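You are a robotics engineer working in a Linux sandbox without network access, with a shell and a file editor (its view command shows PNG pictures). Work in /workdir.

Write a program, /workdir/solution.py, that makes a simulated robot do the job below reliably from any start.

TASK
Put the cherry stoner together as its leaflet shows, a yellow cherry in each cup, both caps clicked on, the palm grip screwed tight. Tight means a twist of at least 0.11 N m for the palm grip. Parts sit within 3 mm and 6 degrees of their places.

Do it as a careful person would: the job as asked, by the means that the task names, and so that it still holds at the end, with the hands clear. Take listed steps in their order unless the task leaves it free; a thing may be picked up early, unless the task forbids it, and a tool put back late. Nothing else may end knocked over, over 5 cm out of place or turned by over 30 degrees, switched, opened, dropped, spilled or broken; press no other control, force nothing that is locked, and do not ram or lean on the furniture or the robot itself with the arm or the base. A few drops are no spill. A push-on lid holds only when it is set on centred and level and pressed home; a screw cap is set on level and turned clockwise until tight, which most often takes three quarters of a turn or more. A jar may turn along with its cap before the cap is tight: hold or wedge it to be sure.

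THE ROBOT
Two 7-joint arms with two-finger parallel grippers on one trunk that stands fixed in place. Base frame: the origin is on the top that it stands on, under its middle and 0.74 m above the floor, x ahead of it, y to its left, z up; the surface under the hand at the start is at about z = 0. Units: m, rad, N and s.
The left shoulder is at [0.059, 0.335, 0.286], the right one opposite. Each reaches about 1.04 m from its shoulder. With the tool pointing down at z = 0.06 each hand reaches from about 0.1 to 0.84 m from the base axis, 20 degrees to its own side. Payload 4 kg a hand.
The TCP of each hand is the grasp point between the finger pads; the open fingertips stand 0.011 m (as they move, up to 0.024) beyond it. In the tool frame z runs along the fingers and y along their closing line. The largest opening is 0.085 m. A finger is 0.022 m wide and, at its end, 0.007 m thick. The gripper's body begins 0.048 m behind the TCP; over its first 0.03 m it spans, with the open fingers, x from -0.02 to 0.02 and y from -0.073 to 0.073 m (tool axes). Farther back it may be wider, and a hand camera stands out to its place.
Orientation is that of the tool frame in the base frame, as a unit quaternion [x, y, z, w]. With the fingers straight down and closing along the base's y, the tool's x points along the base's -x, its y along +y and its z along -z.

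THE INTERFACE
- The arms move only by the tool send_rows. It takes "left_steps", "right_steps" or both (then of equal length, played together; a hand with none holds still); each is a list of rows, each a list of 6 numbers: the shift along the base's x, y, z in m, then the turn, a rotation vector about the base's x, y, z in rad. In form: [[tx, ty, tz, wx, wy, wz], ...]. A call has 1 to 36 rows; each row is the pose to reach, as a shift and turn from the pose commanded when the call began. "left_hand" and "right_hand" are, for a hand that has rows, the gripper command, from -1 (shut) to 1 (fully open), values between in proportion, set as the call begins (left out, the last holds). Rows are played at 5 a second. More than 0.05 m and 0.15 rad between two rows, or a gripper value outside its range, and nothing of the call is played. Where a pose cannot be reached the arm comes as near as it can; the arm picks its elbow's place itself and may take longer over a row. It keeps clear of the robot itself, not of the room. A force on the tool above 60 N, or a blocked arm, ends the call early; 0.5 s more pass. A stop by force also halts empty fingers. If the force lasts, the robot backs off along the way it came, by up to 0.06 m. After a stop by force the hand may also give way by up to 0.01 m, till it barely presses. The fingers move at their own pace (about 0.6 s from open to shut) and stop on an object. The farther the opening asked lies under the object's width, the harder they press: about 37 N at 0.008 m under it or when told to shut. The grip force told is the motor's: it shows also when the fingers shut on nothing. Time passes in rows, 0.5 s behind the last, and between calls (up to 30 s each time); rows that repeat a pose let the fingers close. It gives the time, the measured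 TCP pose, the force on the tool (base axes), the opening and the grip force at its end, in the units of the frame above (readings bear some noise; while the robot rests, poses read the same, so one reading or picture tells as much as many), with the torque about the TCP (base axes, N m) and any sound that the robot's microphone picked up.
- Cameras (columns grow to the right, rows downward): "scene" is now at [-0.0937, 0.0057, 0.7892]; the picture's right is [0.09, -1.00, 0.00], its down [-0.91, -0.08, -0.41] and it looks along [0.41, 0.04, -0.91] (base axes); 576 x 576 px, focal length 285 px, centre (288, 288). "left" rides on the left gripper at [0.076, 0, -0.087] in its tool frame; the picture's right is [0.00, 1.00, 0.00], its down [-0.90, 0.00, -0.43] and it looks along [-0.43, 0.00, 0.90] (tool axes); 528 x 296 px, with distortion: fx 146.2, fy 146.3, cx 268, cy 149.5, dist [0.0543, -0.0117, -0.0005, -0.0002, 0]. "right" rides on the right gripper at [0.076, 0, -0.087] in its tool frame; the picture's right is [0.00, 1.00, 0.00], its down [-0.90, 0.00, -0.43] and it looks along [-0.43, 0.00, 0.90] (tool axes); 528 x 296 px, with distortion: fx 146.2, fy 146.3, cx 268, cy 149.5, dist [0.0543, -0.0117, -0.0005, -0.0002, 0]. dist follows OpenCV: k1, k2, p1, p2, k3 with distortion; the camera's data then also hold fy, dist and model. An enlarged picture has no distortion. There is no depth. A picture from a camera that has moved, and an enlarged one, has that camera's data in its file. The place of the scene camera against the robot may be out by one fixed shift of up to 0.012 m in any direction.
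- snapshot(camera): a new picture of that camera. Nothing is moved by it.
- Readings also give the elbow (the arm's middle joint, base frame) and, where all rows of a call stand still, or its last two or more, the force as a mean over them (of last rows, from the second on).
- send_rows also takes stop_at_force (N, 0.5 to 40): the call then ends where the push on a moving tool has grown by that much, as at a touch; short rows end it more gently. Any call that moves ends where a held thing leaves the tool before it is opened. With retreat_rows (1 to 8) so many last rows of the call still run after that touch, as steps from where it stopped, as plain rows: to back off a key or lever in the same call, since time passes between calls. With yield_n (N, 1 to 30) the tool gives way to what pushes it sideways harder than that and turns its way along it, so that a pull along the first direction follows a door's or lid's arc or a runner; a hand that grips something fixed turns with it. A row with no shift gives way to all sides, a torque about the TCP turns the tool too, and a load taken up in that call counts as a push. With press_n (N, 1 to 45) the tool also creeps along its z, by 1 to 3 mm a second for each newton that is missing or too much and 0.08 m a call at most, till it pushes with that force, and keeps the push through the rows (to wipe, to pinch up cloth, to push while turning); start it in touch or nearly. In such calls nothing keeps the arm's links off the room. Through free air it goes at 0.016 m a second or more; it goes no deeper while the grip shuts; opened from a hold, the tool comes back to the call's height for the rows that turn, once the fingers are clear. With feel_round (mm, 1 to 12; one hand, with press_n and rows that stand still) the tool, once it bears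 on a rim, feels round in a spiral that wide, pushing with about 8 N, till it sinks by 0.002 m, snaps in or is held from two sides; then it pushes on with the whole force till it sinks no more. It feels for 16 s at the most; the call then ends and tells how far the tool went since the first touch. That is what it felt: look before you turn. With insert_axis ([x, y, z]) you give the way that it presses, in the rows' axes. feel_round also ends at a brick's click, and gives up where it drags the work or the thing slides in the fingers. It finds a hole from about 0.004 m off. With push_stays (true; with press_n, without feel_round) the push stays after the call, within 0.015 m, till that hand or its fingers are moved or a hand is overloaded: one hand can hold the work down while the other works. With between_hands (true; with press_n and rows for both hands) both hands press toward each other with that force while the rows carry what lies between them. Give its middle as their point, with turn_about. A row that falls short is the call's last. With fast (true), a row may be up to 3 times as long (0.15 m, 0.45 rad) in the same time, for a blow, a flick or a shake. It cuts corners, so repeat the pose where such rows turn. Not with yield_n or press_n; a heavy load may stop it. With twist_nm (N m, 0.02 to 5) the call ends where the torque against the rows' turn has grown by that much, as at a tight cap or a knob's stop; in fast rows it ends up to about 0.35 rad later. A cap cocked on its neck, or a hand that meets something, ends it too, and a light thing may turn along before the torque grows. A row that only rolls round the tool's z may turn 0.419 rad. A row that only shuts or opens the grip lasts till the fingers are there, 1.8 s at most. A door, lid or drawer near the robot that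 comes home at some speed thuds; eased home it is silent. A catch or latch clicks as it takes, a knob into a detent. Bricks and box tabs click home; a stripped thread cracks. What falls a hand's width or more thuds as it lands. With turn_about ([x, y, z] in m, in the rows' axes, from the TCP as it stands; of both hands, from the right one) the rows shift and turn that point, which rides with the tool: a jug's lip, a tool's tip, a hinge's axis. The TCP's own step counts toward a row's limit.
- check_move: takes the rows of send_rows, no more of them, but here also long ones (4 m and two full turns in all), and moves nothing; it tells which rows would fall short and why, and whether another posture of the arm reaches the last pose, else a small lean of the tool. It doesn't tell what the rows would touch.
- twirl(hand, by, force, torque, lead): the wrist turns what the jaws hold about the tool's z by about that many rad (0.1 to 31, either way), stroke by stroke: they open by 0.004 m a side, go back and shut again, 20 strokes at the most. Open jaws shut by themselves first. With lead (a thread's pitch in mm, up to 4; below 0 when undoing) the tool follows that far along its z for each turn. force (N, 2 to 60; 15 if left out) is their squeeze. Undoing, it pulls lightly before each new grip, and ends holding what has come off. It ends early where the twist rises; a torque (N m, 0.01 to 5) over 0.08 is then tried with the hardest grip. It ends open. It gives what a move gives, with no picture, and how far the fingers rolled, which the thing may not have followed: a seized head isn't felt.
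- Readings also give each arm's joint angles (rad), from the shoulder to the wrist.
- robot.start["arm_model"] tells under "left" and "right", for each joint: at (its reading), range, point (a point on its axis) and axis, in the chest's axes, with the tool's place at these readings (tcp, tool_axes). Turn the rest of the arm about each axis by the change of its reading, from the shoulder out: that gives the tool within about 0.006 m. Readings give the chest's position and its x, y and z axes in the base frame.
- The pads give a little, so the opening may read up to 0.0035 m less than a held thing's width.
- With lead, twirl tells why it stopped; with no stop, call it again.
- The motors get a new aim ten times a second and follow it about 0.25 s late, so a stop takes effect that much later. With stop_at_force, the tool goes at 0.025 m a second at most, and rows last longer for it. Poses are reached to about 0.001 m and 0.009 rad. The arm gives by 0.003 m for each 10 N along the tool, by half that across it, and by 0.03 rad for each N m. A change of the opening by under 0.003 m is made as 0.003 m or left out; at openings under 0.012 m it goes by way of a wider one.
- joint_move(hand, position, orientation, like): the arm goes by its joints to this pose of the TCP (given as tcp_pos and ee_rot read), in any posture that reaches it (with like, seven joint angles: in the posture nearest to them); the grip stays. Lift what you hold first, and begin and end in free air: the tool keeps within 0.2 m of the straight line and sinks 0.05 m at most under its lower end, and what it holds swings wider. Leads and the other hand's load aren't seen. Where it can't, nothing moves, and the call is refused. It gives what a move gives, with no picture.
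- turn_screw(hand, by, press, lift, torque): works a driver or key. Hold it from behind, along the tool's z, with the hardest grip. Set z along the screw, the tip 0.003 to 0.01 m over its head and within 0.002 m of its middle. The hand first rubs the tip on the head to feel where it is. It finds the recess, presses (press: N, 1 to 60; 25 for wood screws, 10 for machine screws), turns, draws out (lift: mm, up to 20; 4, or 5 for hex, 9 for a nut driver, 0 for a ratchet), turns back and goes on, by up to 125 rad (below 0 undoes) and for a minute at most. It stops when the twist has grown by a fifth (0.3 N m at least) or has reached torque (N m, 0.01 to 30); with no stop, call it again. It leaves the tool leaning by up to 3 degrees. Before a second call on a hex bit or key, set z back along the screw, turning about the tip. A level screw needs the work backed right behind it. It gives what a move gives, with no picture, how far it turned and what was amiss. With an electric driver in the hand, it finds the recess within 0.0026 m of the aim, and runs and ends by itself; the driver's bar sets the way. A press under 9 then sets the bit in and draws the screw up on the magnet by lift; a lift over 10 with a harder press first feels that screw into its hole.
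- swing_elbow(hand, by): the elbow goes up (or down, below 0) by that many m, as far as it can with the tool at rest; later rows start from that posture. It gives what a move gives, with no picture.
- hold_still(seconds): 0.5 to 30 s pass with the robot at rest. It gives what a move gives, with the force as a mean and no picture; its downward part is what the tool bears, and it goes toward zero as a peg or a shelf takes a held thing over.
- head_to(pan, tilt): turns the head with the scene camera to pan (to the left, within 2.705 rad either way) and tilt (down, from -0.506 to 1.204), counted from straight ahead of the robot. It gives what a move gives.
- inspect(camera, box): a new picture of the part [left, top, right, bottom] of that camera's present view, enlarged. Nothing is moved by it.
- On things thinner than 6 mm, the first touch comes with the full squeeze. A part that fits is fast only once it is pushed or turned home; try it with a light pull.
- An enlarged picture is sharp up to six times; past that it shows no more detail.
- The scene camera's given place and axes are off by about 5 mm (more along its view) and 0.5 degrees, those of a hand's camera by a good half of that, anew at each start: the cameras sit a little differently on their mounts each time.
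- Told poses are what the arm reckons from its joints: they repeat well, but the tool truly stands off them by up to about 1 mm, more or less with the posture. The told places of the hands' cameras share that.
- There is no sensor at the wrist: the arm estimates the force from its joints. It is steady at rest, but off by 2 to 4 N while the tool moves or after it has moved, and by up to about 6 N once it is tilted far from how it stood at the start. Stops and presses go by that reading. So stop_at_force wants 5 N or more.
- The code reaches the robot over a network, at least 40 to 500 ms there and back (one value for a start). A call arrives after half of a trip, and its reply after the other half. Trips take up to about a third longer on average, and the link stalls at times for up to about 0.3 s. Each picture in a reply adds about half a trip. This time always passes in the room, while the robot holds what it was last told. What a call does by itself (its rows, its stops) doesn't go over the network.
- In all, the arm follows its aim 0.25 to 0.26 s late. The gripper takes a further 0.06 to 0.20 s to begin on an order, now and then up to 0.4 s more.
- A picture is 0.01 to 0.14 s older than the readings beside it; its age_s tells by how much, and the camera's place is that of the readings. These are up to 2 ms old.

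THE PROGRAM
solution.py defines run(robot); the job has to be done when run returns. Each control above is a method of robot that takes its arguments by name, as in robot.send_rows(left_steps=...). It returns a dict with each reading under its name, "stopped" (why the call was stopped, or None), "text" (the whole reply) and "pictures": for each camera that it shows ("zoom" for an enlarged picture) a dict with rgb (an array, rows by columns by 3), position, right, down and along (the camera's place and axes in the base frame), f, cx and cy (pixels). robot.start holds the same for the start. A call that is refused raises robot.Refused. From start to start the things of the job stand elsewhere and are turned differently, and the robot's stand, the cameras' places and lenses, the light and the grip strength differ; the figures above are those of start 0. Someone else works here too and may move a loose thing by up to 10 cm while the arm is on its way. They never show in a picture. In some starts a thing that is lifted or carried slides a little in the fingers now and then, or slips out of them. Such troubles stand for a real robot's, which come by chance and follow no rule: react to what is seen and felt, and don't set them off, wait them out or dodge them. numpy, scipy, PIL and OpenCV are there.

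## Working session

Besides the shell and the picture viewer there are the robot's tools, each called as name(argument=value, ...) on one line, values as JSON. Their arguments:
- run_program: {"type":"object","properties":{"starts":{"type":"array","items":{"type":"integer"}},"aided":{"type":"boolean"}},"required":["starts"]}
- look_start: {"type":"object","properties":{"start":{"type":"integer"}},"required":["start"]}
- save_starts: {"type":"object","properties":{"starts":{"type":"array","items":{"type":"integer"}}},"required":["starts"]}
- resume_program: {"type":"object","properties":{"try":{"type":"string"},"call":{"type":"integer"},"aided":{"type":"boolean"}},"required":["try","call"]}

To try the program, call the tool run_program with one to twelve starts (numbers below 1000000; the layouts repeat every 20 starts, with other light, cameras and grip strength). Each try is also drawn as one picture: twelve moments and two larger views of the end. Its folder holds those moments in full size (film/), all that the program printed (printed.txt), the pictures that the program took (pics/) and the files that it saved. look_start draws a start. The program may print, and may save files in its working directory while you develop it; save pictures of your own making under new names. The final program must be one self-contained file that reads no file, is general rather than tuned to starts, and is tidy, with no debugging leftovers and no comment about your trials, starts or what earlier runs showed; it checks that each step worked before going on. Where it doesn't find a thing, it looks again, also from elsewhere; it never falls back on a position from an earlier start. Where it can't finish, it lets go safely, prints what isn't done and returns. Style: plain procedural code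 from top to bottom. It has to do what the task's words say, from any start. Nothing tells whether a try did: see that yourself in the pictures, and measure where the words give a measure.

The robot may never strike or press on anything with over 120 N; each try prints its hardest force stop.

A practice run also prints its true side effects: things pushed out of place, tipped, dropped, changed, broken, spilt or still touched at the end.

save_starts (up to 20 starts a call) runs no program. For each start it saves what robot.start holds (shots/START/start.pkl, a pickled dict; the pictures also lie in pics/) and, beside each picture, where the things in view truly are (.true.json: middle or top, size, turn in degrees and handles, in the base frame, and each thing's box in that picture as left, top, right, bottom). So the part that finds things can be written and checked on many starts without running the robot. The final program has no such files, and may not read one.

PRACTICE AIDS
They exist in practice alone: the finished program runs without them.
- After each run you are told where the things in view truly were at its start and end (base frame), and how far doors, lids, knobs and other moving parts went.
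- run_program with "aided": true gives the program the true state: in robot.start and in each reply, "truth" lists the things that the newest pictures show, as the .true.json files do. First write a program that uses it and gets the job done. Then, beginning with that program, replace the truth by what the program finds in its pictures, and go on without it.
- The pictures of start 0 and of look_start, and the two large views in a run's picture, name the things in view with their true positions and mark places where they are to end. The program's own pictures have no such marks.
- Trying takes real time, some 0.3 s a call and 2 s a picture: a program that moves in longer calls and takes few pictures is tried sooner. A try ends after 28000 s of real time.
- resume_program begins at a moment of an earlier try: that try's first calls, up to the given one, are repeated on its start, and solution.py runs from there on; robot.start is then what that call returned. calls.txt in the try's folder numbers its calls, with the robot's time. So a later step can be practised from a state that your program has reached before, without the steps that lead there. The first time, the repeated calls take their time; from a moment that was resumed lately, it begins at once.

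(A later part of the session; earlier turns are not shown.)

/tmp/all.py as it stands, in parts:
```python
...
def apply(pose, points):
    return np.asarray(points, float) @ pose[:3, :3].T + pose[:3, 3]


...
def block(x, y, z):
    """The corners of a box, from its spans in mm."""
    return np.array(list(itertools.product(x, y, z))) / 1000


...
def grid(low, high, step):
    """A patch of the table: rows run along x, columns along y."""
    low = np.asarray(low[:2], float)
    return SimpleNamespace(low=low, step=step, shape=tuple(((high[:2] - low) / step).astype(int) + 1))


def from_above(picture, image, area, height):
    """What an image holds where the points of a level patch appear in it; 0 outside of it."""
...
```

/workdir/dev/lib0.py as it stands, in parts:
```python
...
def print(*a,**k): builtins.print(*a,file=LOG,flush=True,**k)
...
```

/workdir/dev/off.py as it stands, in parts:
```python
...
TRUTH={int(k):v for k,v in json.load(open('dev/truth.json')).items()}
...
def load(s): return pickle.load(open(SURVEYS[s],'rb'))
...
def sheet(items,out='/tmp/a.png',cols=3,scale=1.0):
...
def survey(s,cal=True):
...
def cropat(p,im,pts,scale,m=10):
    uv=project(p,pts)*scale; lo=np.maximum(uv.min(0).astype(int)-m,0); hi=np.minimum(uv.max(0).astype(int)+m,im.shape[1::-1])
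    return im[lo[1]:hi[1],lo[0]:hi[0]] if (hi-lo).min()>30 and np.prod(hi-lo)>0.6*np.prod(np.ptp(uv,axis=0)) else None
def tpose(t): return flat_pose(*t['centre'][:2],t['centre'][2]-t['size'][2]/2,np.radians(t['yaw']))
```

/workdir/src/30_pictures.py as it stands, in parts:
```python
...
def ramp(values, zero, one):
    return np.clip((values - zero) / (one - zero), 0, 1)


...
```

```bash
cd /workdir; cat src/25_shapes.py src/30_pictures.py; cat dev/off.py dev/e7.py dev/shim.py
```

```text
# ---------------------------------------------------------------- shapes

def block(x, y, z):
    """The corners of a box, from its spans in mm."""
    return np.array(list(itertools.product(x, y, z))) / 1000


def ring(radius, z, x=0.0, count=24):
    angles = np.arange(count) * 2 * np.pi / count
    return np.column_stack([x + radius * np.cos(angles), radius * np.sin(angles), np.full(count, z)]) / 1000


def rod(radius, z, x=0.0):
    return np.vstack([ring(radius, height, x) for height in z])


def ball(radius):
    return np.vstack([ring(radius * np.sin(angle), radius * (1 - np.cos(angle)))
                      for angle in np.linspace(0, np.pi, 13)])


def limb(first, second, radius):
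    """A rod between two points of the base frame."""
    along = unit(second - first)
    across = unit(np.cross(along, [0.9, 0.3, 0.1]))
    circle = ring(1000 * radius, 0, count=12) @ [across, np.cross(along, across), along]
    return np.vstack([first + circle, second + circle])


def gripper_blocks(gap):
    """The gripper and the wrist, in the tool frame."""
    half, tip = 500 * gap, 1000 * tip_depth(gap)
    fingers = [block((-wide, wide), (side * half, side * (half + thick)), (back, tip - front))
               for wide, thick, front, back in ((11, 7, 0, tip - 38), (11, 13.5, 6.5, tip - 40),
                                                (14, 22, 35, tip - 46), (18, 35, 43, -50))
               for side in (-1, 1)]
    return fingers + [block((-20, 20), (-75, 75), (-103, -48)), block((-47, 47), (-47, 47), (-350, -103)),
                      block((-56, -30), (-16, 16), (-125, -84)), block((55, 100), (-22, 22), (-125, -84)),
                      block((0, 88), (-46, 46), (-220, -125))]


TRUNK = [rod(50, (0, 95)), block((-35, 75), (-26, 26), (93, 119)), block((-45, 22), (-24, 24), (119, 500))]
TRUNK += [rod(50, (0, 340)) + [SHOULDER[0], side * SHOULDER[1], 0] for side in (-1, 1)]


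def arm_pieces(hand):
    """An arm as it stands now, without its gripper."""
    elbow = np.array(S.reading[hand + "_elbow"])
    wrist = apply(tool(hand), [0, 0, -WRIST_TO_TCP])
    return [limb(SHOULDER * [1, SIDE[hand], 1], elbow, 0.075), limb(elbow, wrist, 0.06)]


# ---------------------------------------------------------------- pictures

def camera_frame(data):
    pose = shift(*data["position"])
    pose[:3, :3] = Rotation.from_matrix(np.column_stack([data["right"], data["down"], data["along"]])).as_matrix()
    return pose


def camera_pose(picture):
    return picture.told @ S.mount[picture.camera]


def project(picture, points):
    local = apply(inverse(camera_pose(picture)), points)
    return local[..., :2] / np.maximum(local[..., 2:], 0.005) * picture.f + picture.centre


def paint(picture, pieces, grow=0):
    """Marks the pixels that these convex pieces cover."""
    mask = np.zeros(picture.rgb.shape[:2], np.uint8)
    for piece in pieces:
        if apply(inverse(camera_pose(picture)), piece)[:, 2].min() > 0.005:
            cv2.fillConvexPoly(mask, cv2.convexHull(project(picture, piece).round().astype(np.int32)), 1)
    return cv2.dilate(mask, np.ones((2 * grow + 1, 2 * grow + 1), np.uint8)) > 0


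def develop(picture, robot_pieces):
    """Adds where the robot is not in the way, and brightness and tints as against the wooden top."""
    picture.clear = ~paint(picture, robot_pieces, 4)
    red, green, blue = cv2.split(np.log(cv2.GaussianBlur(picture.rgb.astype(np.float32), (0, 0), 0.8) + 12))
    tints = np.dstack([green, red - green, green - blue])
    wood = picture.clear & (np.abs(tints - [4.9, 0.27, 0.6]) < [0.8, 0.17, 0.3]).all(-1)
    if wood.mean() > 0.05:
        S.wood[picture.camera] = np.median(tints[wood][::7], axis=0)
    picture.wood = S.wood[picture.camera]
    picture.tints = (tints - picture.wood).astype(np.float32)
    return picture


def enlarge(camera, box):
    data = command("inspect", camera=camera, box=[int(edge) for edge in box])["pictures"]["zoom"]
    picture = SimpleNamespace(camera=camera, rgb=np.asarray(data["rgb"]), told=camera_frame(data), f=data["f"],
                              centre=np.array([data["cx"], data["cy"]]) - 0.5)
    pieces = list(TRUNK)
    for hand in HANDS:
        pieces += arm_pieces(hand) + [apply(tool(hand), piece) for piece in gripper_blocks(opening(hand))]
    return develop(picture, pieces)


def photograph(camera, points):
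    """A list with one enlarged picture that takes in these points, or none if they are out of view."""
    lens = S.lens[camera]
    told = camera_frame(lens) if camera == "scene" else tool(camera) @ CAMERA_IN_TOOL
    local = apply(inverse(told @ S.mount[camera]), points)
    rays = np.clip(local[:, :2] / np.maximum(local[:, 2:], 0.01), -1.6, 1.6)
    square = (rays**2).sum(1, keepdims=True)
    k1, k2 = lens.get("dist", (0, 0))[:2]
    pixels = rays * (1 + k1 * square + k2 * square**2) * lens["f"] + [lens["cx"], lens["cy"]]
    size = np.shape(lens["rgb"])[1::-1]
    low, high = np.clip(pixels.min(0), 0, size), np.clip(pixels.max(0) + 1, 0, size)
    return [enlarge(camera, [*low, *high])] if (high - low).min() > 12 else []


def grid(low, high, step):
    """A patch of the table: rows run along x, columns along y."""
    low = np.asarray(low[:2], float)
    return SimpleNamespace(low=low, step=step, shape=tuple(((high[:2] - low) / step).astype(int) + 1))


def from_above(picture, image, area, height):
    """What an image holds where the points of a level patch appear in it; 0 outside of it."""
    view = inverse(camera_pose(picture))[:3] @ np.array(
        [[0, area.step, area.low[0]], [area.step, 0, area.low[1]], [0, 0, height], [0, 0, 1]])
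    lens = np.array([[picture.f, 0, picture.centre[0]], [0, picture.f, picture.centre[1]], [0, 0, 1]])
    return cv2.warpPerspective(image.astype(np.float32), lens @ view, area.shape[::-1],
                               flags=cv2.INTER_LINEAR | cv2.WARP_INVERSE_MAP)


def ramp(values, zero, one):
    return np.clip((values - zero) / (one - zero), 0, 1)


# ---------------------------------------------------------------- calibration on the wood grain

def grain_map(pictures, area):
    """The table's grain as seen from one place, and where it is bare wood."""
    grain, bare = np.zeros(area.shape, np.float32), np.zeros(area.shape, bool)
    for picture in pictures:
        wood = picture.clear & (np.abs(picture.tints) < [0.8, 0.1, 0.2]).all(-1)
        light = from_above(picture, picture.tints @ [2, 0, -1], area, 0)
        detail = cv2.GaussianBlur(light, (0, 0), 0.9) - cv2.GaussianBlur(light, (0, 0), 2.6)
        good = (from_above(picture, wood, area, 0) > 0.99) & (np.abs(detail) < 0.09)
        good = cv2.erode(good.astype(np.uint8), np.ones((9, 9), np.uint8)) > 0
        grain[good] = detail[good]
        bare |= good
    return grain, cv2.blur(bare.astype(np.float32), (36, 36)) > 0.93


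def match_grain(first, second, area, reach):
    """Pairs of table points that show the same grain in two maps, with a weight matrix for each."""
    half = 18
    both = first[1] & second[1]
    edge = half + reach
    pairs = []
    for i, j in itertools.product(*(range(edge, size - edge, 28) for size in area.shape)):
        if not both[i, j]:
            continue
        score = cv2.matchTemplate(second[0][i - edge:i + edge, j - edge:j + edge],
                                  first[0][i - half:i + half, j - half:j + half], cv2.TM_CCOEFF_NORMED)
        k, m = np.unravel_index(score.argmax(), score.shape)
        if score[k, m] < 0.55 or not (0 < k < 2 * reach and 0 < m < 2 * reach):
            continue
        top = score[k - 1:k + 2, m - 1:m + 2].astype(float)
        skew = (top[0, 2] + top[2, 0] - top[0, 0] - top[2, 2]) / 4
        sharpness = np.array([[top[:, 1] @ [-1, 2, -1], skew], [skew, top[1] @ [-1, 2, -1]]])
        if np.linalg.eigvalsh(sharpness)[0] > 0.001:
            peak = np.linalg.solve(sharpness, [top[2, 1] - top[0, 1], top[1, 2] - top[1, 0]]) / 2
            spots = np.array([[i, j], [i + k - reach, j + m - reach] + peak]) * area.step + area.low
            pairs.append((*spots, np.linalg.cholesky(np.linalg.inv(np.linalg.inv(sharpness) / 20 + np.eye(2)))))
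    return [np.array(column) for column in zip(*pairs)]


def calibrate(views, area):
    """Corrects how the three cameras sit, so that all views agree on the grain."""
    cameras = list(S.mount)
    spread = np.array([[0.012] * 3 + [0.01] * 3 if camera == "scene" else [0.003] * 3 + [0.005] * 3
                       for camera in cameras]).ravel()

    def mounts(values):
        return {camera: shift(*six[:3]) @ turn(*six[3:]) for camera, six in zip(cameras, values.reshape(-1, 6))}

    def rays(view, spots):
        return apply(inverse(camera_pose(view[0])), np.column_stack([spots, np.zeros(len(spots))]))

    def landing(view, directions, mount):
        pose = view[0].told @ mount[view[0].camera]
        directions = directions @ pose[:3, :3].T
        return pose[:2, 3] - directions[:, :2] * pose[2, 3] / directions[:, 2:]

    def misfit(values, links):
        mount = mounts(values)
        gaps = [np.einsum("ni,nij->nj", landing(a, rays_a, mount) - landing(b, rays_b, mount), weights).ravel()
                for a, rays_a, b, rays_b, weights in links]
        return np.concatenate([1000 * gap for gap in gaps] + [values / spread])

    values = np.zeros(len(spread))
    for reach in (30, 6, 3):
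        maps = [grain_map(view, area) for view in views]
        links = []
        for (a, map_a), (b, map_b) in itertools.combinations(zip(views, maps), 2):
            pairs = match_grain(map_a, map_b, area, reach)
            if pairs:
                links.append((a, rays(a, pairs[0]), b, rays(b, pairs[1]), pairs[2]))
        result = least_squares(misfit, values, args=(links,), loss="soft_l1", f_scale=0.3, x_scale=0.001, max_nfev=30)
        values = result.x
        S.mount = mounts(values)
    return np.median(np.abs(result.fun)), len(result.fun) // 2


import glob,re,pickle,json,sys,time,os
os.chdir('/workdir')
exec(compile(''.join(open(f).read() for f in sorted(glob.glob('src/*.py'))),'all.py','exec'))
open('/tmp/all.py','w').write(''.join(open(f).read() for f in sorted(glob.glob('src/*.py'))))
np.set_printoptions(precision=4, suppress=True, linewidth=200)
TRUTH={int(k):v for k,v in json.load(open('dev/truth.json')).items()}
SURVEYS={int(re.search(r'start(\d+)',f).group(1)):f for f in glob.glob('runs/01[01]_start*/survey.pkl')}
def load(s): return pickle.load(open(SURVEYS[s],'rb'))
def mm(p): return np.round(np.asarray(p) * 1000, 1).tolist()
from PIL import Image, ImageDraw
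def sheet(items,out='/tmp/a.png',cols=3,scale=1.0):
    ims=[]
    for n,a in items:
        a=np.asarray(a)
        if a.dtype!=np.uint8: a=np.clip(a*255,0,255).astype(np.uint8)
        i=Image.fromarray(a).convert('RGB'); i=i.resize((int(i.width*scale),int(i.height*scale)),Image.LANCZOS)
        ImageDraw.Draw(i).text((3,3),str(n),fill=(255,0,255)); ims.append(i)
    w=max(i.width for i in ims); h=max(i.height for i in ims)
    M=Image.new('RGB',(w*cols,h*((len(ims)+cols-1)//cols)))
    for k,i in enumerate(ims): M.paste(i,((k%cols)*w,(k//cols)*h))
    M.save(out)
def elbow_for(hand,pose,sw=0.2):
    m=np.array([1,SIDE[hand],1]); span=(pose[:3,3]-WRIST_TO_TCP*pose[:3,2])*m-SHOULDER; L=np.linalg.norm(span); a=span/L
    o=unit(np.cross(UP,a)); h=np.cos(sw)*np.cross(a,o)+np.sin(sw)*o; c=(UPPER_ARM**2+L*L-FOREARM**2)/(2*UPPER_ARM*L)
    return (SHOULDER+UPPER_ARM*(c*a+np.sqrt(1-c*c)*h))*m
def survey(s,cal=True):
    d=load(s); S.mount={c:np.eye(4) for c in ('scene','left','right')}; S.wood={c:np.array([4.9,.27,.55]) for c in S.mount}
    if cal: S.mount=pickle.load(open(f'/tmp/mount{s}.pkl','rb'))
    for v in d['views']:
        for p in v:
            pieces=list(TRUNK)
            for h,(T,g) in p.grippers.items():
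                e=elbow_for(h,T); pieces+=[limb(SHOULDER*[1,SIDE[h],1],e,0.075),limb(e,apply(T,[0,0,-WRIST_TO_TCP]),0.06)]+[apply(T,b) for b in gripper_blocks(g)]
            develop(p,pieces)
    return d['views']
def six(M): return np.r_[M[:3,3],Rotation.from_matrix(M[:3,:3]).as_rotvec()]*1000
def wire(p,pieces,col=(0,255,0),scale=1,img=None):
    im=cv2.resize(p.rgb,None,fx=scale,fy=scale,interpolation=cv2.INTER_CUBIC) if img is None else img
    for q in pieces:
        if apply(inverse(camera_pose(p)),q)[:,2].min()<0.005: continue
        uv=(project(p,q)+0.5)*scale-0.5
        cv2.polylines(im,[cv2.convexHull((uv*16).round().astype(np.int32))],True,col,1,cv2.LINE_AA,4)
    return im
def cropat(p,im,pts,scale,m=10):
    uv=project(p,pts)*scale; lo=np.maximum(uv.min(0).astype(int)-m,0); hi=np.minimum(uv.max(0).astype(int)+m,im.shape[1::-1])
    return im[lo[1]:hi[1],lo[0]:hi[0]] if (hi-lo).min()>30 and np.prod(hi-lo)>0.6*np.prod(np.ptp(uv,axis=0)) else None
def tpose(t): return flat_pose(*t['centre'][:2],t['centre'][2]-t['size'][2]/2,np.radians(t['yaw']))
def home(hand):
    return tool_pose([0.445, SIDE[hand] * 0.60, 0.33], SIDE[hand] * 2.0)
def both(goals):
    ok = play({h: trace(h, [S.aim[h], g]) + [g] for h, g in goals.items()}, gap=0.085)
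    for h in goals: log(h, ok, mm(tool(h)[:3,3]), 'sw %.2f' % swivel(h), joints(h))
def run(robot):
    S.robot, S.reading, S.aim, S.aim_count = robot, robot.start, {}, {}
    S.lens = robot.start['pictures']; S.mount = {c: np.eye(4) for c in S.lens}
    for h in HANDS: forget_aim(h)
    truth = {}
    def note(r):
        for t in r.get('truth', []): truth[(t['name'], tuple(t['centre']))] = t
    inspect = robot.inspect
    class R:
        def __getattr__(self, n): return getattr(robot, n)
        def inspect(self, **k):
            r = inspect(**k); note(r); return r
    S.robot = R(); note(robot.start)
    views = []
    both({h: shift(z=max(0, 0.32 - tool(h)[2, 3])) @ S.aim[h] for h in HANDS})
    both({h: home(h) for h in HANDS})
    views.append([photograph('scene', box_corners([x, y, 0], [0.19, 0.19, 0])) for x in (0.17, 0.5) for y in (-0.48, -0.16, 0.16, 0.48)])
    wide = command('snapshot', camera='scene'); note(wide); wide = wide['pictures']['scene']
    ys = [t['centre'][1] for t in truth.values() if t['name'] == 'stone tray']; yb = 0.18 if ys[0] > 0.44 else 0.08 if ys[0] > 0.335 else -0.02; log('yb', yb)
    for x, y, z, yaw, lean in ((0.46, 0.36, 0.31, 0, 15), (0.42, 0.25, 0.24, 90, 0), (0.41, 0.17, 0.24, 180, 0), (0.42, 0.2, 0.31, 235, -12)):
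        both({h: tool_pose([x, yb + SIDE[h] * y, z], SIDE[h] * np.radians(yaw), np.radians(lean)) for h in HANDS})
        for h in HANDS:
            views.append([enlarge(h, [u, v, u + 212, v + 119]) for u in (64, 260) for v in (0, 100)])
            if yaw in (0, 180): note(command('snapshot', camera=h))
    pickle.dump(dict(views=views, truth=list(truth.values()), wide=wide, start=robot.start), open('survey.pkl', 'wb'))
import builtins, pickle, time
np.set_printoptions(precision=4, suppress=True, linewidth=200)
LOG = open('log.txt', 'w')
def log(*a):
    builtins.print('[%d %.0f]' % (getattr(S, 'ncalls', 0), S.reading.get('clock', 0)), *a, file=LOG, flush=True)
def mm(p): return np.round(np.asarray(p) * 1000, 1).tolist()
def swivel(hand):
    m = np.array([1, SIDE[hand], 1]); T = tool(hand)
    span = (T[:3, 3] - WRIST_TO_TCP * T[:3, 2]) * m - SHOULDER; a = unit(span); o = unit(np.cross(UP, a))
    e = np.array(S.reading[hand + '_elbow']) * m - SHOULDER
    return np.arctan2(e @ o, e @ np.cross(a, o))
```

View /workdir/start0/pics/000_scene.png

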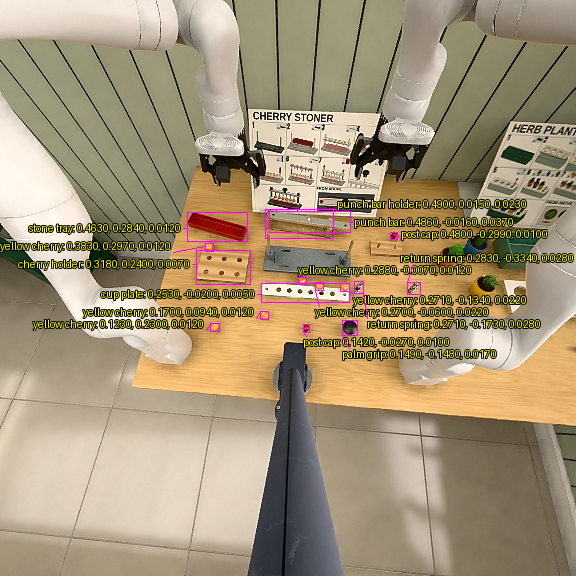

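```bash
cd /workdir; cat lay.py; python3 lay.py | head -60; ls /tmp/*.py /tmp/mount*; cat /tmp/cal.py; cat /tmp/crops.py
```

```text
import json,pickle,glob
import numpy as np
for s in range(20):
    T={}
    seen=[]
    for c in ('scene','left','right'):
        for t in json.load(open(f'shots/{s}/pics/000_{c}.true.json'))['things']:
            k=(t['name'],tuple(t['centre']))
            if k not in T: T[k]=t; t['cams']=c[0]
            else: T[k]['cams']+=c[0]
    st=pickle.load(open(f'shots/{s}/start.pkl','rb'))
    print('---',s, st['left_tcp_pos'], st['right_tcp_pos'], st['head pan, tilt'], st['chest position'])
    from collections import defaultdict
    D=defaultdict(list)
    for (n,_),t in T.items(): D[n].append(t)
    for n,L in D.items():
        print('  ',n, L[0]['size'], ' | '.join('%d,%d,%d y%d%s'%(*[round(v*1000) for v in t['centre']],t['yaw'],(' T%d'%t['tilt'] if t['tilt'] else '')+('' if 's' in t['cams'] else ' NOSCENE')) for t in L))
--- 0 [0.4257, 0.1735, 0.2559] [0.4303, -0.1621, 0.3003] [0.086, 1.143] [0.0, 0.0, 0.2859]
   stone tray [0.194, 0.048, 0.024] 463,284,12 y-103
   cup plate [0.26, 0.038, 0.01] 253,-20,5 y-90
   yellow cherry [0.024, 0.024, 0.024] 288,-7,12 y-93 | 383,297,12 y-138 | 270,-60,22 y40 | 123,230,12 y119 | 271,-134,22 y75 | 170,94,12 y-156
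   return spring [0.014, 0.014, 0.056] 283,-334,28 y-68 | 271,-173,28 y-133
   punch bar [0.26, 0.024, 0.054] 486,-16,37 y84
   post cap [0.018, 0.018, 0.02] 142,-27,10 y-132 | 480,-299,10 y25
   palm grip [0.04, 0.04, 0.034] 149,-148,17 y62
   cherry holder [0.15, 0.1, 0.013] 318,240,7 y-90
   punch bar holder [0.22, 0.044, 0.046] 490,15,23 y-96
--- 1 [0.5008, 0.2102, 0.2461] [0.4396, -0.1379, 0.2471] [0.002, 1.141] [0.0, -0.0001, 0.2858]
   stone tray [0.194, 0.048, 0.024] 398,295,12 y-90
   cup plate [0.26, 0.038, 0.01] 190,68,5 y78
   yellow cherry [0.024, 0.024, 0.024] 492,270,12 y-115 | 39,165,12 y116 | 134,280,12 y179 | 183,329,12 y-35 T142 | 343,263,12 y173 | 201,77,22 y-120
   return spring [0.014, 0.014, 0.056] 163,-99,7 y-12 T90 | 333,-316,28 y171
   punch bar [0.26, 0.024, 0.054] 415,11,37 y-82
   post cap [0.018, 0.018, 0.02] 154,-183,10 y62 | 159,-309,10 y141
   palm grip [0.04, 0.04, 0.034] 212,-134,17 y-164
   cherry stoner leaflet [0.42, 0.193, 0.265] 578,-5,133 y-89
   spring holder [0.1, 0.05, 0.032] 378,-220,16 y-90
--- 2 [0.4545, 0.2978, 0.2756] [0.366, -0.0879, 0.3388] [-0.042, 1.054] [0.0001, -0.0, 0.286]
   stone tray [0.194, 0.048, 0.024] 462,222,12 y-93
   cup plate [0.26, 0.038, 0.01] 277,-3,5 y-90
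   yellow cherry [0.024, 0.024, 0.024] 122,93,12 y-136 | 394,353,12 y-117 | 137,268,12 y23 | 404,306,12 y-92 | 398,263,12 y-104 | 159,-95,12 y-54
   return spring [0.014, 0.014, 0.056] 243,-210,28 y-106 | 333,-359,28 y-39
   punch bar [0.26, 0.024, 0.054] 453,-66,37 y-90
   post cap [0.018, 0.018, 0.02] 130,-170,10 y103 | 505,33,10 y-129
   palm grip [0.04, 0.04, 0.034] 322,-207,17 y84
   cherry holder [0.15, 0.1, 0.013] 318,240,7 y-90
   stoner base [0.27, 0.09, 0.136] 358,-20,68 y-90
--- 3 [0.4377, 0.1428, 0.3167] [0.4505, -0.3043, 0.3143] [0.052, 1.147] [-0.0001, -0.0001, 0.2859]
   stone tray [0.194, 0.048, 0.024] 478,284,12 y111
   cup plate [0.26, 0.038, 0.01] 253,-20,5 y-90
   yellow cherry [0.024, 0.024, 0.024] 222,325,12 y141 | 301,-6,12 y91 T83 | 170,24,12 y-164 | 170,114,12 y-120 | 67,64,12 y3 | 264,81,22 y68
   return spring [0.014, 0.014, 0.056] 213,-4,28 y80 | 372,-275,28 y10
   punch bar [0.26, 0.024, 0.054] 507,-50,37 y-92
   post cap [0.018, 0.018, 0.02] 505,-271,10 y-160 | 216,-227,10 y54
   palm grip [0.04, 0.04, 0.034] 110,-207,17 y-68
   spring holder [0.1, 0.05, 0.032] 428,-270,16 y-90
   orange basil pot [0.056, 0.056, 0.092] 388,-445,46 y-90
--- 4 [0.4453, 0.3106, 0.3251] [0.3758, -0.0122, 0.3065] [0.098, 1.201] [-0.0, 0.0, 0.2859]
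   stone tray [0.194, 0.048, 0.024] 448,245,12 y-90
   cup plate [0.26, 0.038, 0.01] 242,-26,5 y-90
   yellow cherry [0.024, 0.024, 0.024] 594,227,12 y-143 | 346,383,12 y-139 | 158,126,12 y-48 | 506,139,12 y41 | 155,357,12 y-159 | 389,313,12 y-50
   return spring [0.014, 0.014, 0.056] 495,-166,28 y120 | 284,-308,28 y-42
   punch bar [0.26, 0.024, 0.054] 132,83,12 y104 T90
   post cap [0.018, 0.018, 0.02] 186,-182,10 y-114 | 177,-118,10 y-174
   palm grip [0.04, 0.04, 0.034] 583,-362,17 y114
   stoner base [0.27, 0.09, 0.136] 358,-20,68 y-90
   punch bar holder [0.22, 0.044, 0.046] 473,-20,23 y-90
--- 5 [0.4463, 0.1115, 0.3257] [0.4641, -0.2827, 0.3381] [0.017, 1.033] [0.0, 0.0001, 0.2857]
   stone tray [0.194, 0.048, 0.024] 496,321,12 y3
   cup plate [0.26, 0.038, 0.01] 261,-17,5 y-92
   yellow cherry [0.024, 0.024, 0.024] 398,251,12 y95 | 200,-4,12 y-74 | 188,59,12 y18 | 259,-65,19 y-73 T27 | 191,-98,12 y60 | 214,159,12 y-13
   return spring [0.014, 0.014, 0.056] 161,-189,28 y155 | 165,-276,28 y138
   punch bar [0.26, 0.024, 0.054] 448,58,37 y-93
   post cap [0.018, 0.018, 0.02] 512,-379,10 y101 | 287,-342,10 y50
   palm grip [0.04, 0.04, 0.034] 313,-254,17 y-118
   cherry stoner leaflet [0.42, 0.193, 0.265] 600,-8,133 y-90
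   punch bar holder [0.22, 0.044, 0.046] 448,58,23 y-93
/tmp/all.py
/tmp/cal.py
/tmp/crops.py
/tmp/h.py
/tmp/mos.py
/tmp/mount20.pkl
/tmp/mount21.pkl
/tmp/mount22.pkl
/tmp/mount23.pkl
/tmp/mount24.pkl
/tmp/mount25.pkl
/tmp/mount26.pkl
/tmp/mount27.pkl
/tmp/mount28.pkl
/tmp/mount29.pkl
/tmp/mount30.pkl
/tmp/mount31.pkl
/tmp/mount32.pkl
/tmp/mount33.pkl
/tmp/mount34.pkl
/tmp/mount35.pkl
/tmp/mount36.pkl
/tmp/mount37.pkl
/tmp/mount38.pkl
/tmp/mount39.pkl
/tmp/mount46.pkl
/tmp/t.py
exec(open('/workdir/dev/off.py').read())
np.set_printoptions(precision=1)
for s in map(int,sys.argv[1:]):
    V=survey(s,False); t=time.time(); A=grid(np.array([0.03,-0.55]),np.array([0.66,0.6]),0.001)
    r=calibrate(V,A); pickle.dump(S.mount,open(f'/tmp/mount{s}.pkl','wb')); M=dict(S.mount); t=time.time()-t
    print(s,'%.2f'%r[0],r[1],'%.1fs'%t,*[six(M[c]) for c in M],flush=True)
exec(open('/workdir/dev/off.py').read())
kind=sys.argv[1]; starts=[int(a) for a in sys.argv[2].split(',')]; R=float(sys.argv[3]) if len(sys.argv)>3 else 0.028
items=[]
def crop(tiles,c,n=84):
    best=None
    for p in tiles:
        L=apply(inverse(p.told),c); uv=L[:2]/L[2]*p.f+p.centre; r=R*p.f/L[2]
        m=min(uv[0],uv[1],p.rgb.shape[1]-uv[0],p.rgb.shape[0]-uv[1])/r
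        if m>0.3 and (best is None or m>best[0]): best=(m,p,uv,r)
    if best is None: return None
    m,p,uv,r=best; g=np.linspace(-r,r,n); M=(np.stack(np.meshgrid(g,g),-1)+uv).astype(np.float32)
    return cv2.remap(p.rgb,M,None,cv2.INTER_CUBIC)
for s in starts:
    d=load(s)
    for t in TRUTH[s%20]:
        if t['kind']==kind:
            for i,v in enumerate(d['views']):
                c=crop(v,np.array(t['centre']))
                if c is not None: items.append((f'{s}.{i}',c))
sheet(items,cols=20)
```

```bash
cd /workdir; mkdir -p dev/mounts; cp /tmp/mount*.pkl dev/mounts/; cp /tmp/cal.py /tmp/crops.py dev/; cat > /tmp/t.py <<'E'
exec(open('/workdir/dev/off.py').read())
V=survey(20)
print([[p.rgb.shape for p in v] for v in V][:3])
print([(p.f) for p in V[0]], V[1][0].f)
A=grid(np.array([0.0,-0.6]),np.array([0.7,0.6]),0.0015)
items=[]
for i,v in enumerate(V):
    im=np.zeros(A.shape+(3,),np.float32)
    for p in v:
        w=from_above(p,p.clear,A,0.0)>0.99
        im[w]=from_above(p,p.rgb,A,0.0)[w]
    items.append((i,im[::-1,::-1].astype(np.uint8)))
sheet(items,cols=3,scale=0.75)
E
OMP_NUM_THREADS=1 python3 /tmp/t.py
```

```text
[[(576, 576, 3), (576, 576, 3), (576, 576, 3), (576, 576, 3), (576, 576, 3), (576, 576, 3), (576, 576, 3), (576, 576, 3)], [(296, 528, 3), (296, 528, 3), (296, 528, 3), (296, 528, 3)], [(296, 528, 3), (296, 528, 3), (296, 528, 3), (296, 528, 3)]]
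[941.4, 1067.7, 1075.0, 941.4, 1178.5, 1314.8, 1314.8, 1178.5] 377.8
```

View /tmp/a.png

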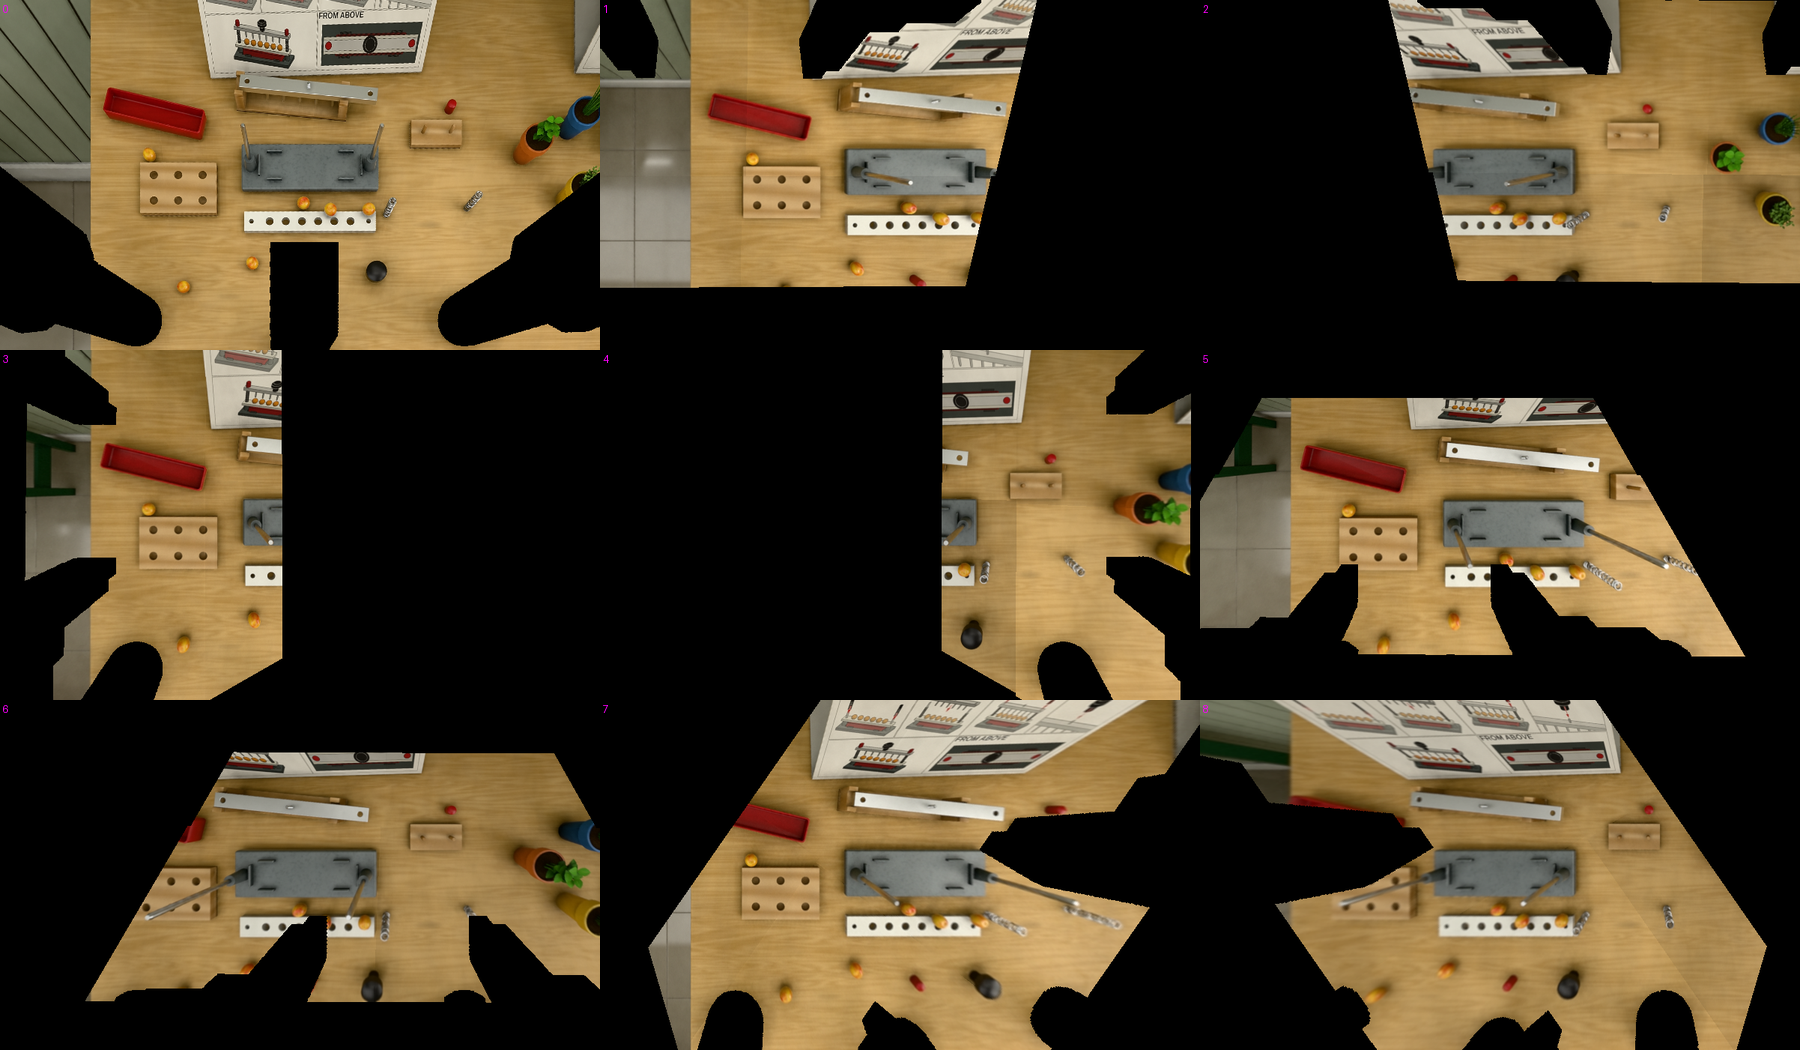

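```bash
cd /workdir; cat > src/40_finding.py <<'E'
# ---------------------------------------------------------------- finding things

def likeness(picture, look):
    """How much each pixel looks like a material, from 0 to 1."""
    if look not in picture.looks:
        light, red, yellow = cv2.split(picture.tints)
        colour = 1 + (red + 0.5 * yellow) / float(picture.wood[1] + 0.5 * picture.wood[2])
        grey = ramp(colour, 0.85, 0.3)
        scarlet = ramp(red - 0.5 * yellow, 0.25, 0.9)
        if look == "red":
            image = scarlet
        elif look == "grey":
            image = grey * ramp(light, -1.2, -0.7)
        elif look == "white":
            image = grey * ramp(light, -0.4, 0.25)
        elif look == "black":
            image = ramp(light, -0.2, -0.9) * ramp(colour, 1.1, 0.7)
        elif look == "fruit":
            image = ramp(colour, 1.05, 1.5) * (1 - scarlet) * ramp(light, -1.1, -0.6)
        elif look == "wire":
            corners = np.sqrt(np.abs(cv2.cornerMinEigenVal(light, 7)))
            image = ramp(corners, 0.01, 0.05) * ramp(cv2.blur(colour, (5, 5)), 0.95, 0.6)
        elif look == "wood edge":
            slope = np.hypot(cv2.Sobel(light, -1, 1, 0), cv2.Sobel(light, -1, 0, 1)) / 8
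            wooden = (np.abs(red) < 0.2) & (np.abs(colour - 1.1) < 0.4)
            image = ramp(slope, 0.015, 0.06) * cv2.erode(wooden.astype(np.uint8), np.ones((5, 5), np.uint8))
        else:
            image = ramp(np.hypot(red, 0.5 * yellow), 0.1, 0.2)
        picture.looks[look] = image.astype(np.float32)
    return picture.looks[look]


def agreed(pictures, look, area, height):
    """The likeness over a level patch, averaged over the pictures that see it."""
    total = sum(from_above(picture, likeness(picture, look) * picture.clear, area, height) for picture in pictures)
    return total / (0.2 + sum(from_above(picture, picture.clear, area, height) for picture in pictures))


E
sed -i 's/    picture.tints = (tints - picture.wood).astype(np.float32)/    picture.tints = (tints - picture.wood).astype(np.float32)\n    picture.looks = {}/' src/30_pictures.py
sed -i "s#/tmp/mount{s}.pkl#/workdir/dev/mounts/mount{s}.pkl#" dev/off.py dev/cal.py
cat > /tmp/t.py <<'E'
exec(open('/workdir/dev/off.py').read())
A=grid(np.array([0.0,-0.6]),np.array([0.7,0.6]),0.002)
items=[]
for s in map(int,sys.argv[1:]):
    P=sum(survey(s),[])
    for look,h in (('red',.012),('grey',.012),('white',.01),('black',.022),('fruit',.014),('wire',.028),('wood edge',.013),('other',.05)):
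        t=time.time(); items.append((f'{s} {look}',agreed(P,look,A,h)[::-1,::-1])); 
print(time.time()-t)
sheet(items,cols=4,scale=0.8)
E
OMP_NUM_THREADS=1 python3 /tmp/t.py 20 31
```

```text
0.11486148834228516
```

View /tmp/a.png

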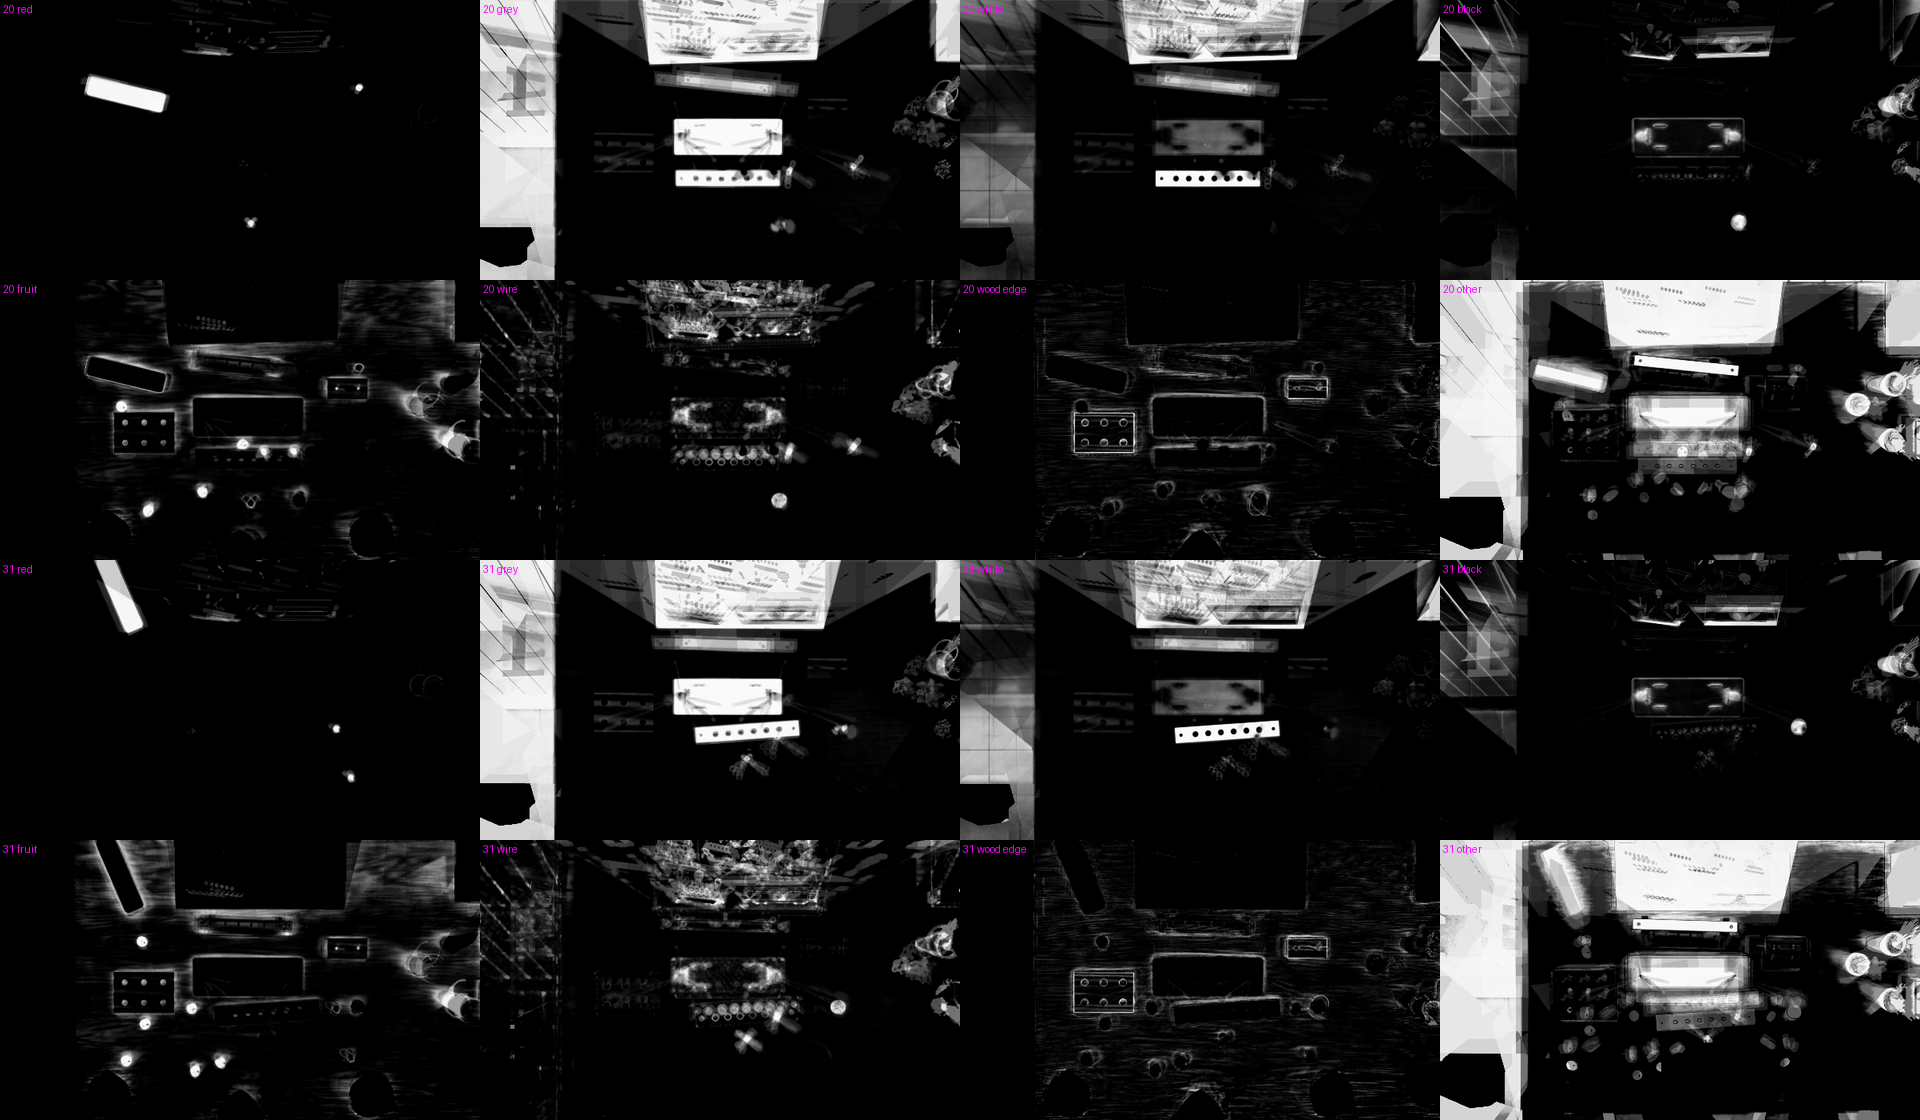

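```bash
cd /workdir; python3 - <<'E'
import json
T=json.load(open('dev/truth.json'))
from collections import Counter
for k in ('0','4','16','19','1','15'):
    print(k,[(t['kind'],[round(c*1000) for c in t['centre']],round(t['yaw']),t.get('tilt')) for t in T[k] if t['kind'] in('punch bar','punch bar holder','cherry stoner leaflet','cup plate','return spring','spring holder')])
print(Counter((t['kind'],tuple(t['size'])) for k in T for t in T[k]))
E
python3 dev/crops.py "punch bar" 24,36,39,38 0.15 && cp /tmp/a.png /tmp/b.png; cat > /tmp/t.py <<'E'
exec(open('/workdir/dev/off.py').read())
items=[]
for s in (24,36,20,22):
    V=survey(s); t=[t for t in TRUTH[s%20] if t['kind']=='punch bar holder']
    if not t: continue
    pts=apply(tpose(t[0]),block((-135,135),(-25,25),(0,50)))
    n=0
    for v in V:
        for p in v:
            c=cropat(p,p.rgb,pts,1)
            if c is not None and n<4: items.append((s,c)); n+=1
sheet(items,cols=4,scale=1)
E
OMP_NUM_THREADS=1 python3 /tmp/t.py
```

```text
0 [('spring holder', [428, -270, 16], -90, 0)]
4 [('spring holder', [428, -270, 16], -90, 0)]
16 [('spring holder', [428, -270, 16], -90, 0)]
19 [('spring holder', [428, -170, 16], -90, 0)]
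1 [('spring holder', [378, -220, 16], -90, 0)]
15 [('spring holder', [433, -211, 16], -64, 0)]
Counter({('cherry', (0.024, 0.024, 0.024)): 120, ('spring', (0.014, 0.014, 0.056)): 40, ('cap', (0.018, 0.018, 0.02)): 40, ('tray', (0.194, 0.048, 0.024)): 20, ('plate', (0.26, 0.038, 0.01)): 20, ('bar', (0.26, 0.024, 0.054)): 20, ('grip', (0.04, 0.04, 0.034)): 20, ('blue chive pot', (0.056, 0.056, 0.114)): 20, ('orange basil pot', (0.056, 0.056, 0.092)): 20, ('spring holder', (0.1, 0.05, 0.032)): 20, ('cherry holder', (0.15, 0.1, 0.013)): 17, ('bar holder', (0.22, 0.044, 0.046)): 15, ('leaflet', (0.42, 0.193, 0.265)): 14, ('yellow thyme pot', (0.056, 0.056, 0.088)): 12, ('base', (0.27, 0.09, 0.136)): 11, ('herb planter leaflet', (0.42, 0.193, 0.265)): 8, ('planter tank', (0.29, 0.102, 0.068)): 4, ('planter deck', (0.29, 0.102, 0.017)): 2})Traceback (most recent call last):
  File "/workdir/dev/crops.py", line 20, in <module>
    sheet(items,cols=20)
    ~~~~~^^^^^^^^^^^^^^^
  File "<string>", line 18, in sheet
ValueError: max() iterable argument is empty
Traceback (most recent call last):
  File "/tmp/t.py", line 12, in <module>
    sheet(items,cols=4,scale=1)
    ~~~~~^^^^^^^^^^^^^^^^^^^^^^
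  File "<string>", line 18, in sheet
ValueError: max() iterable argument is empty
```

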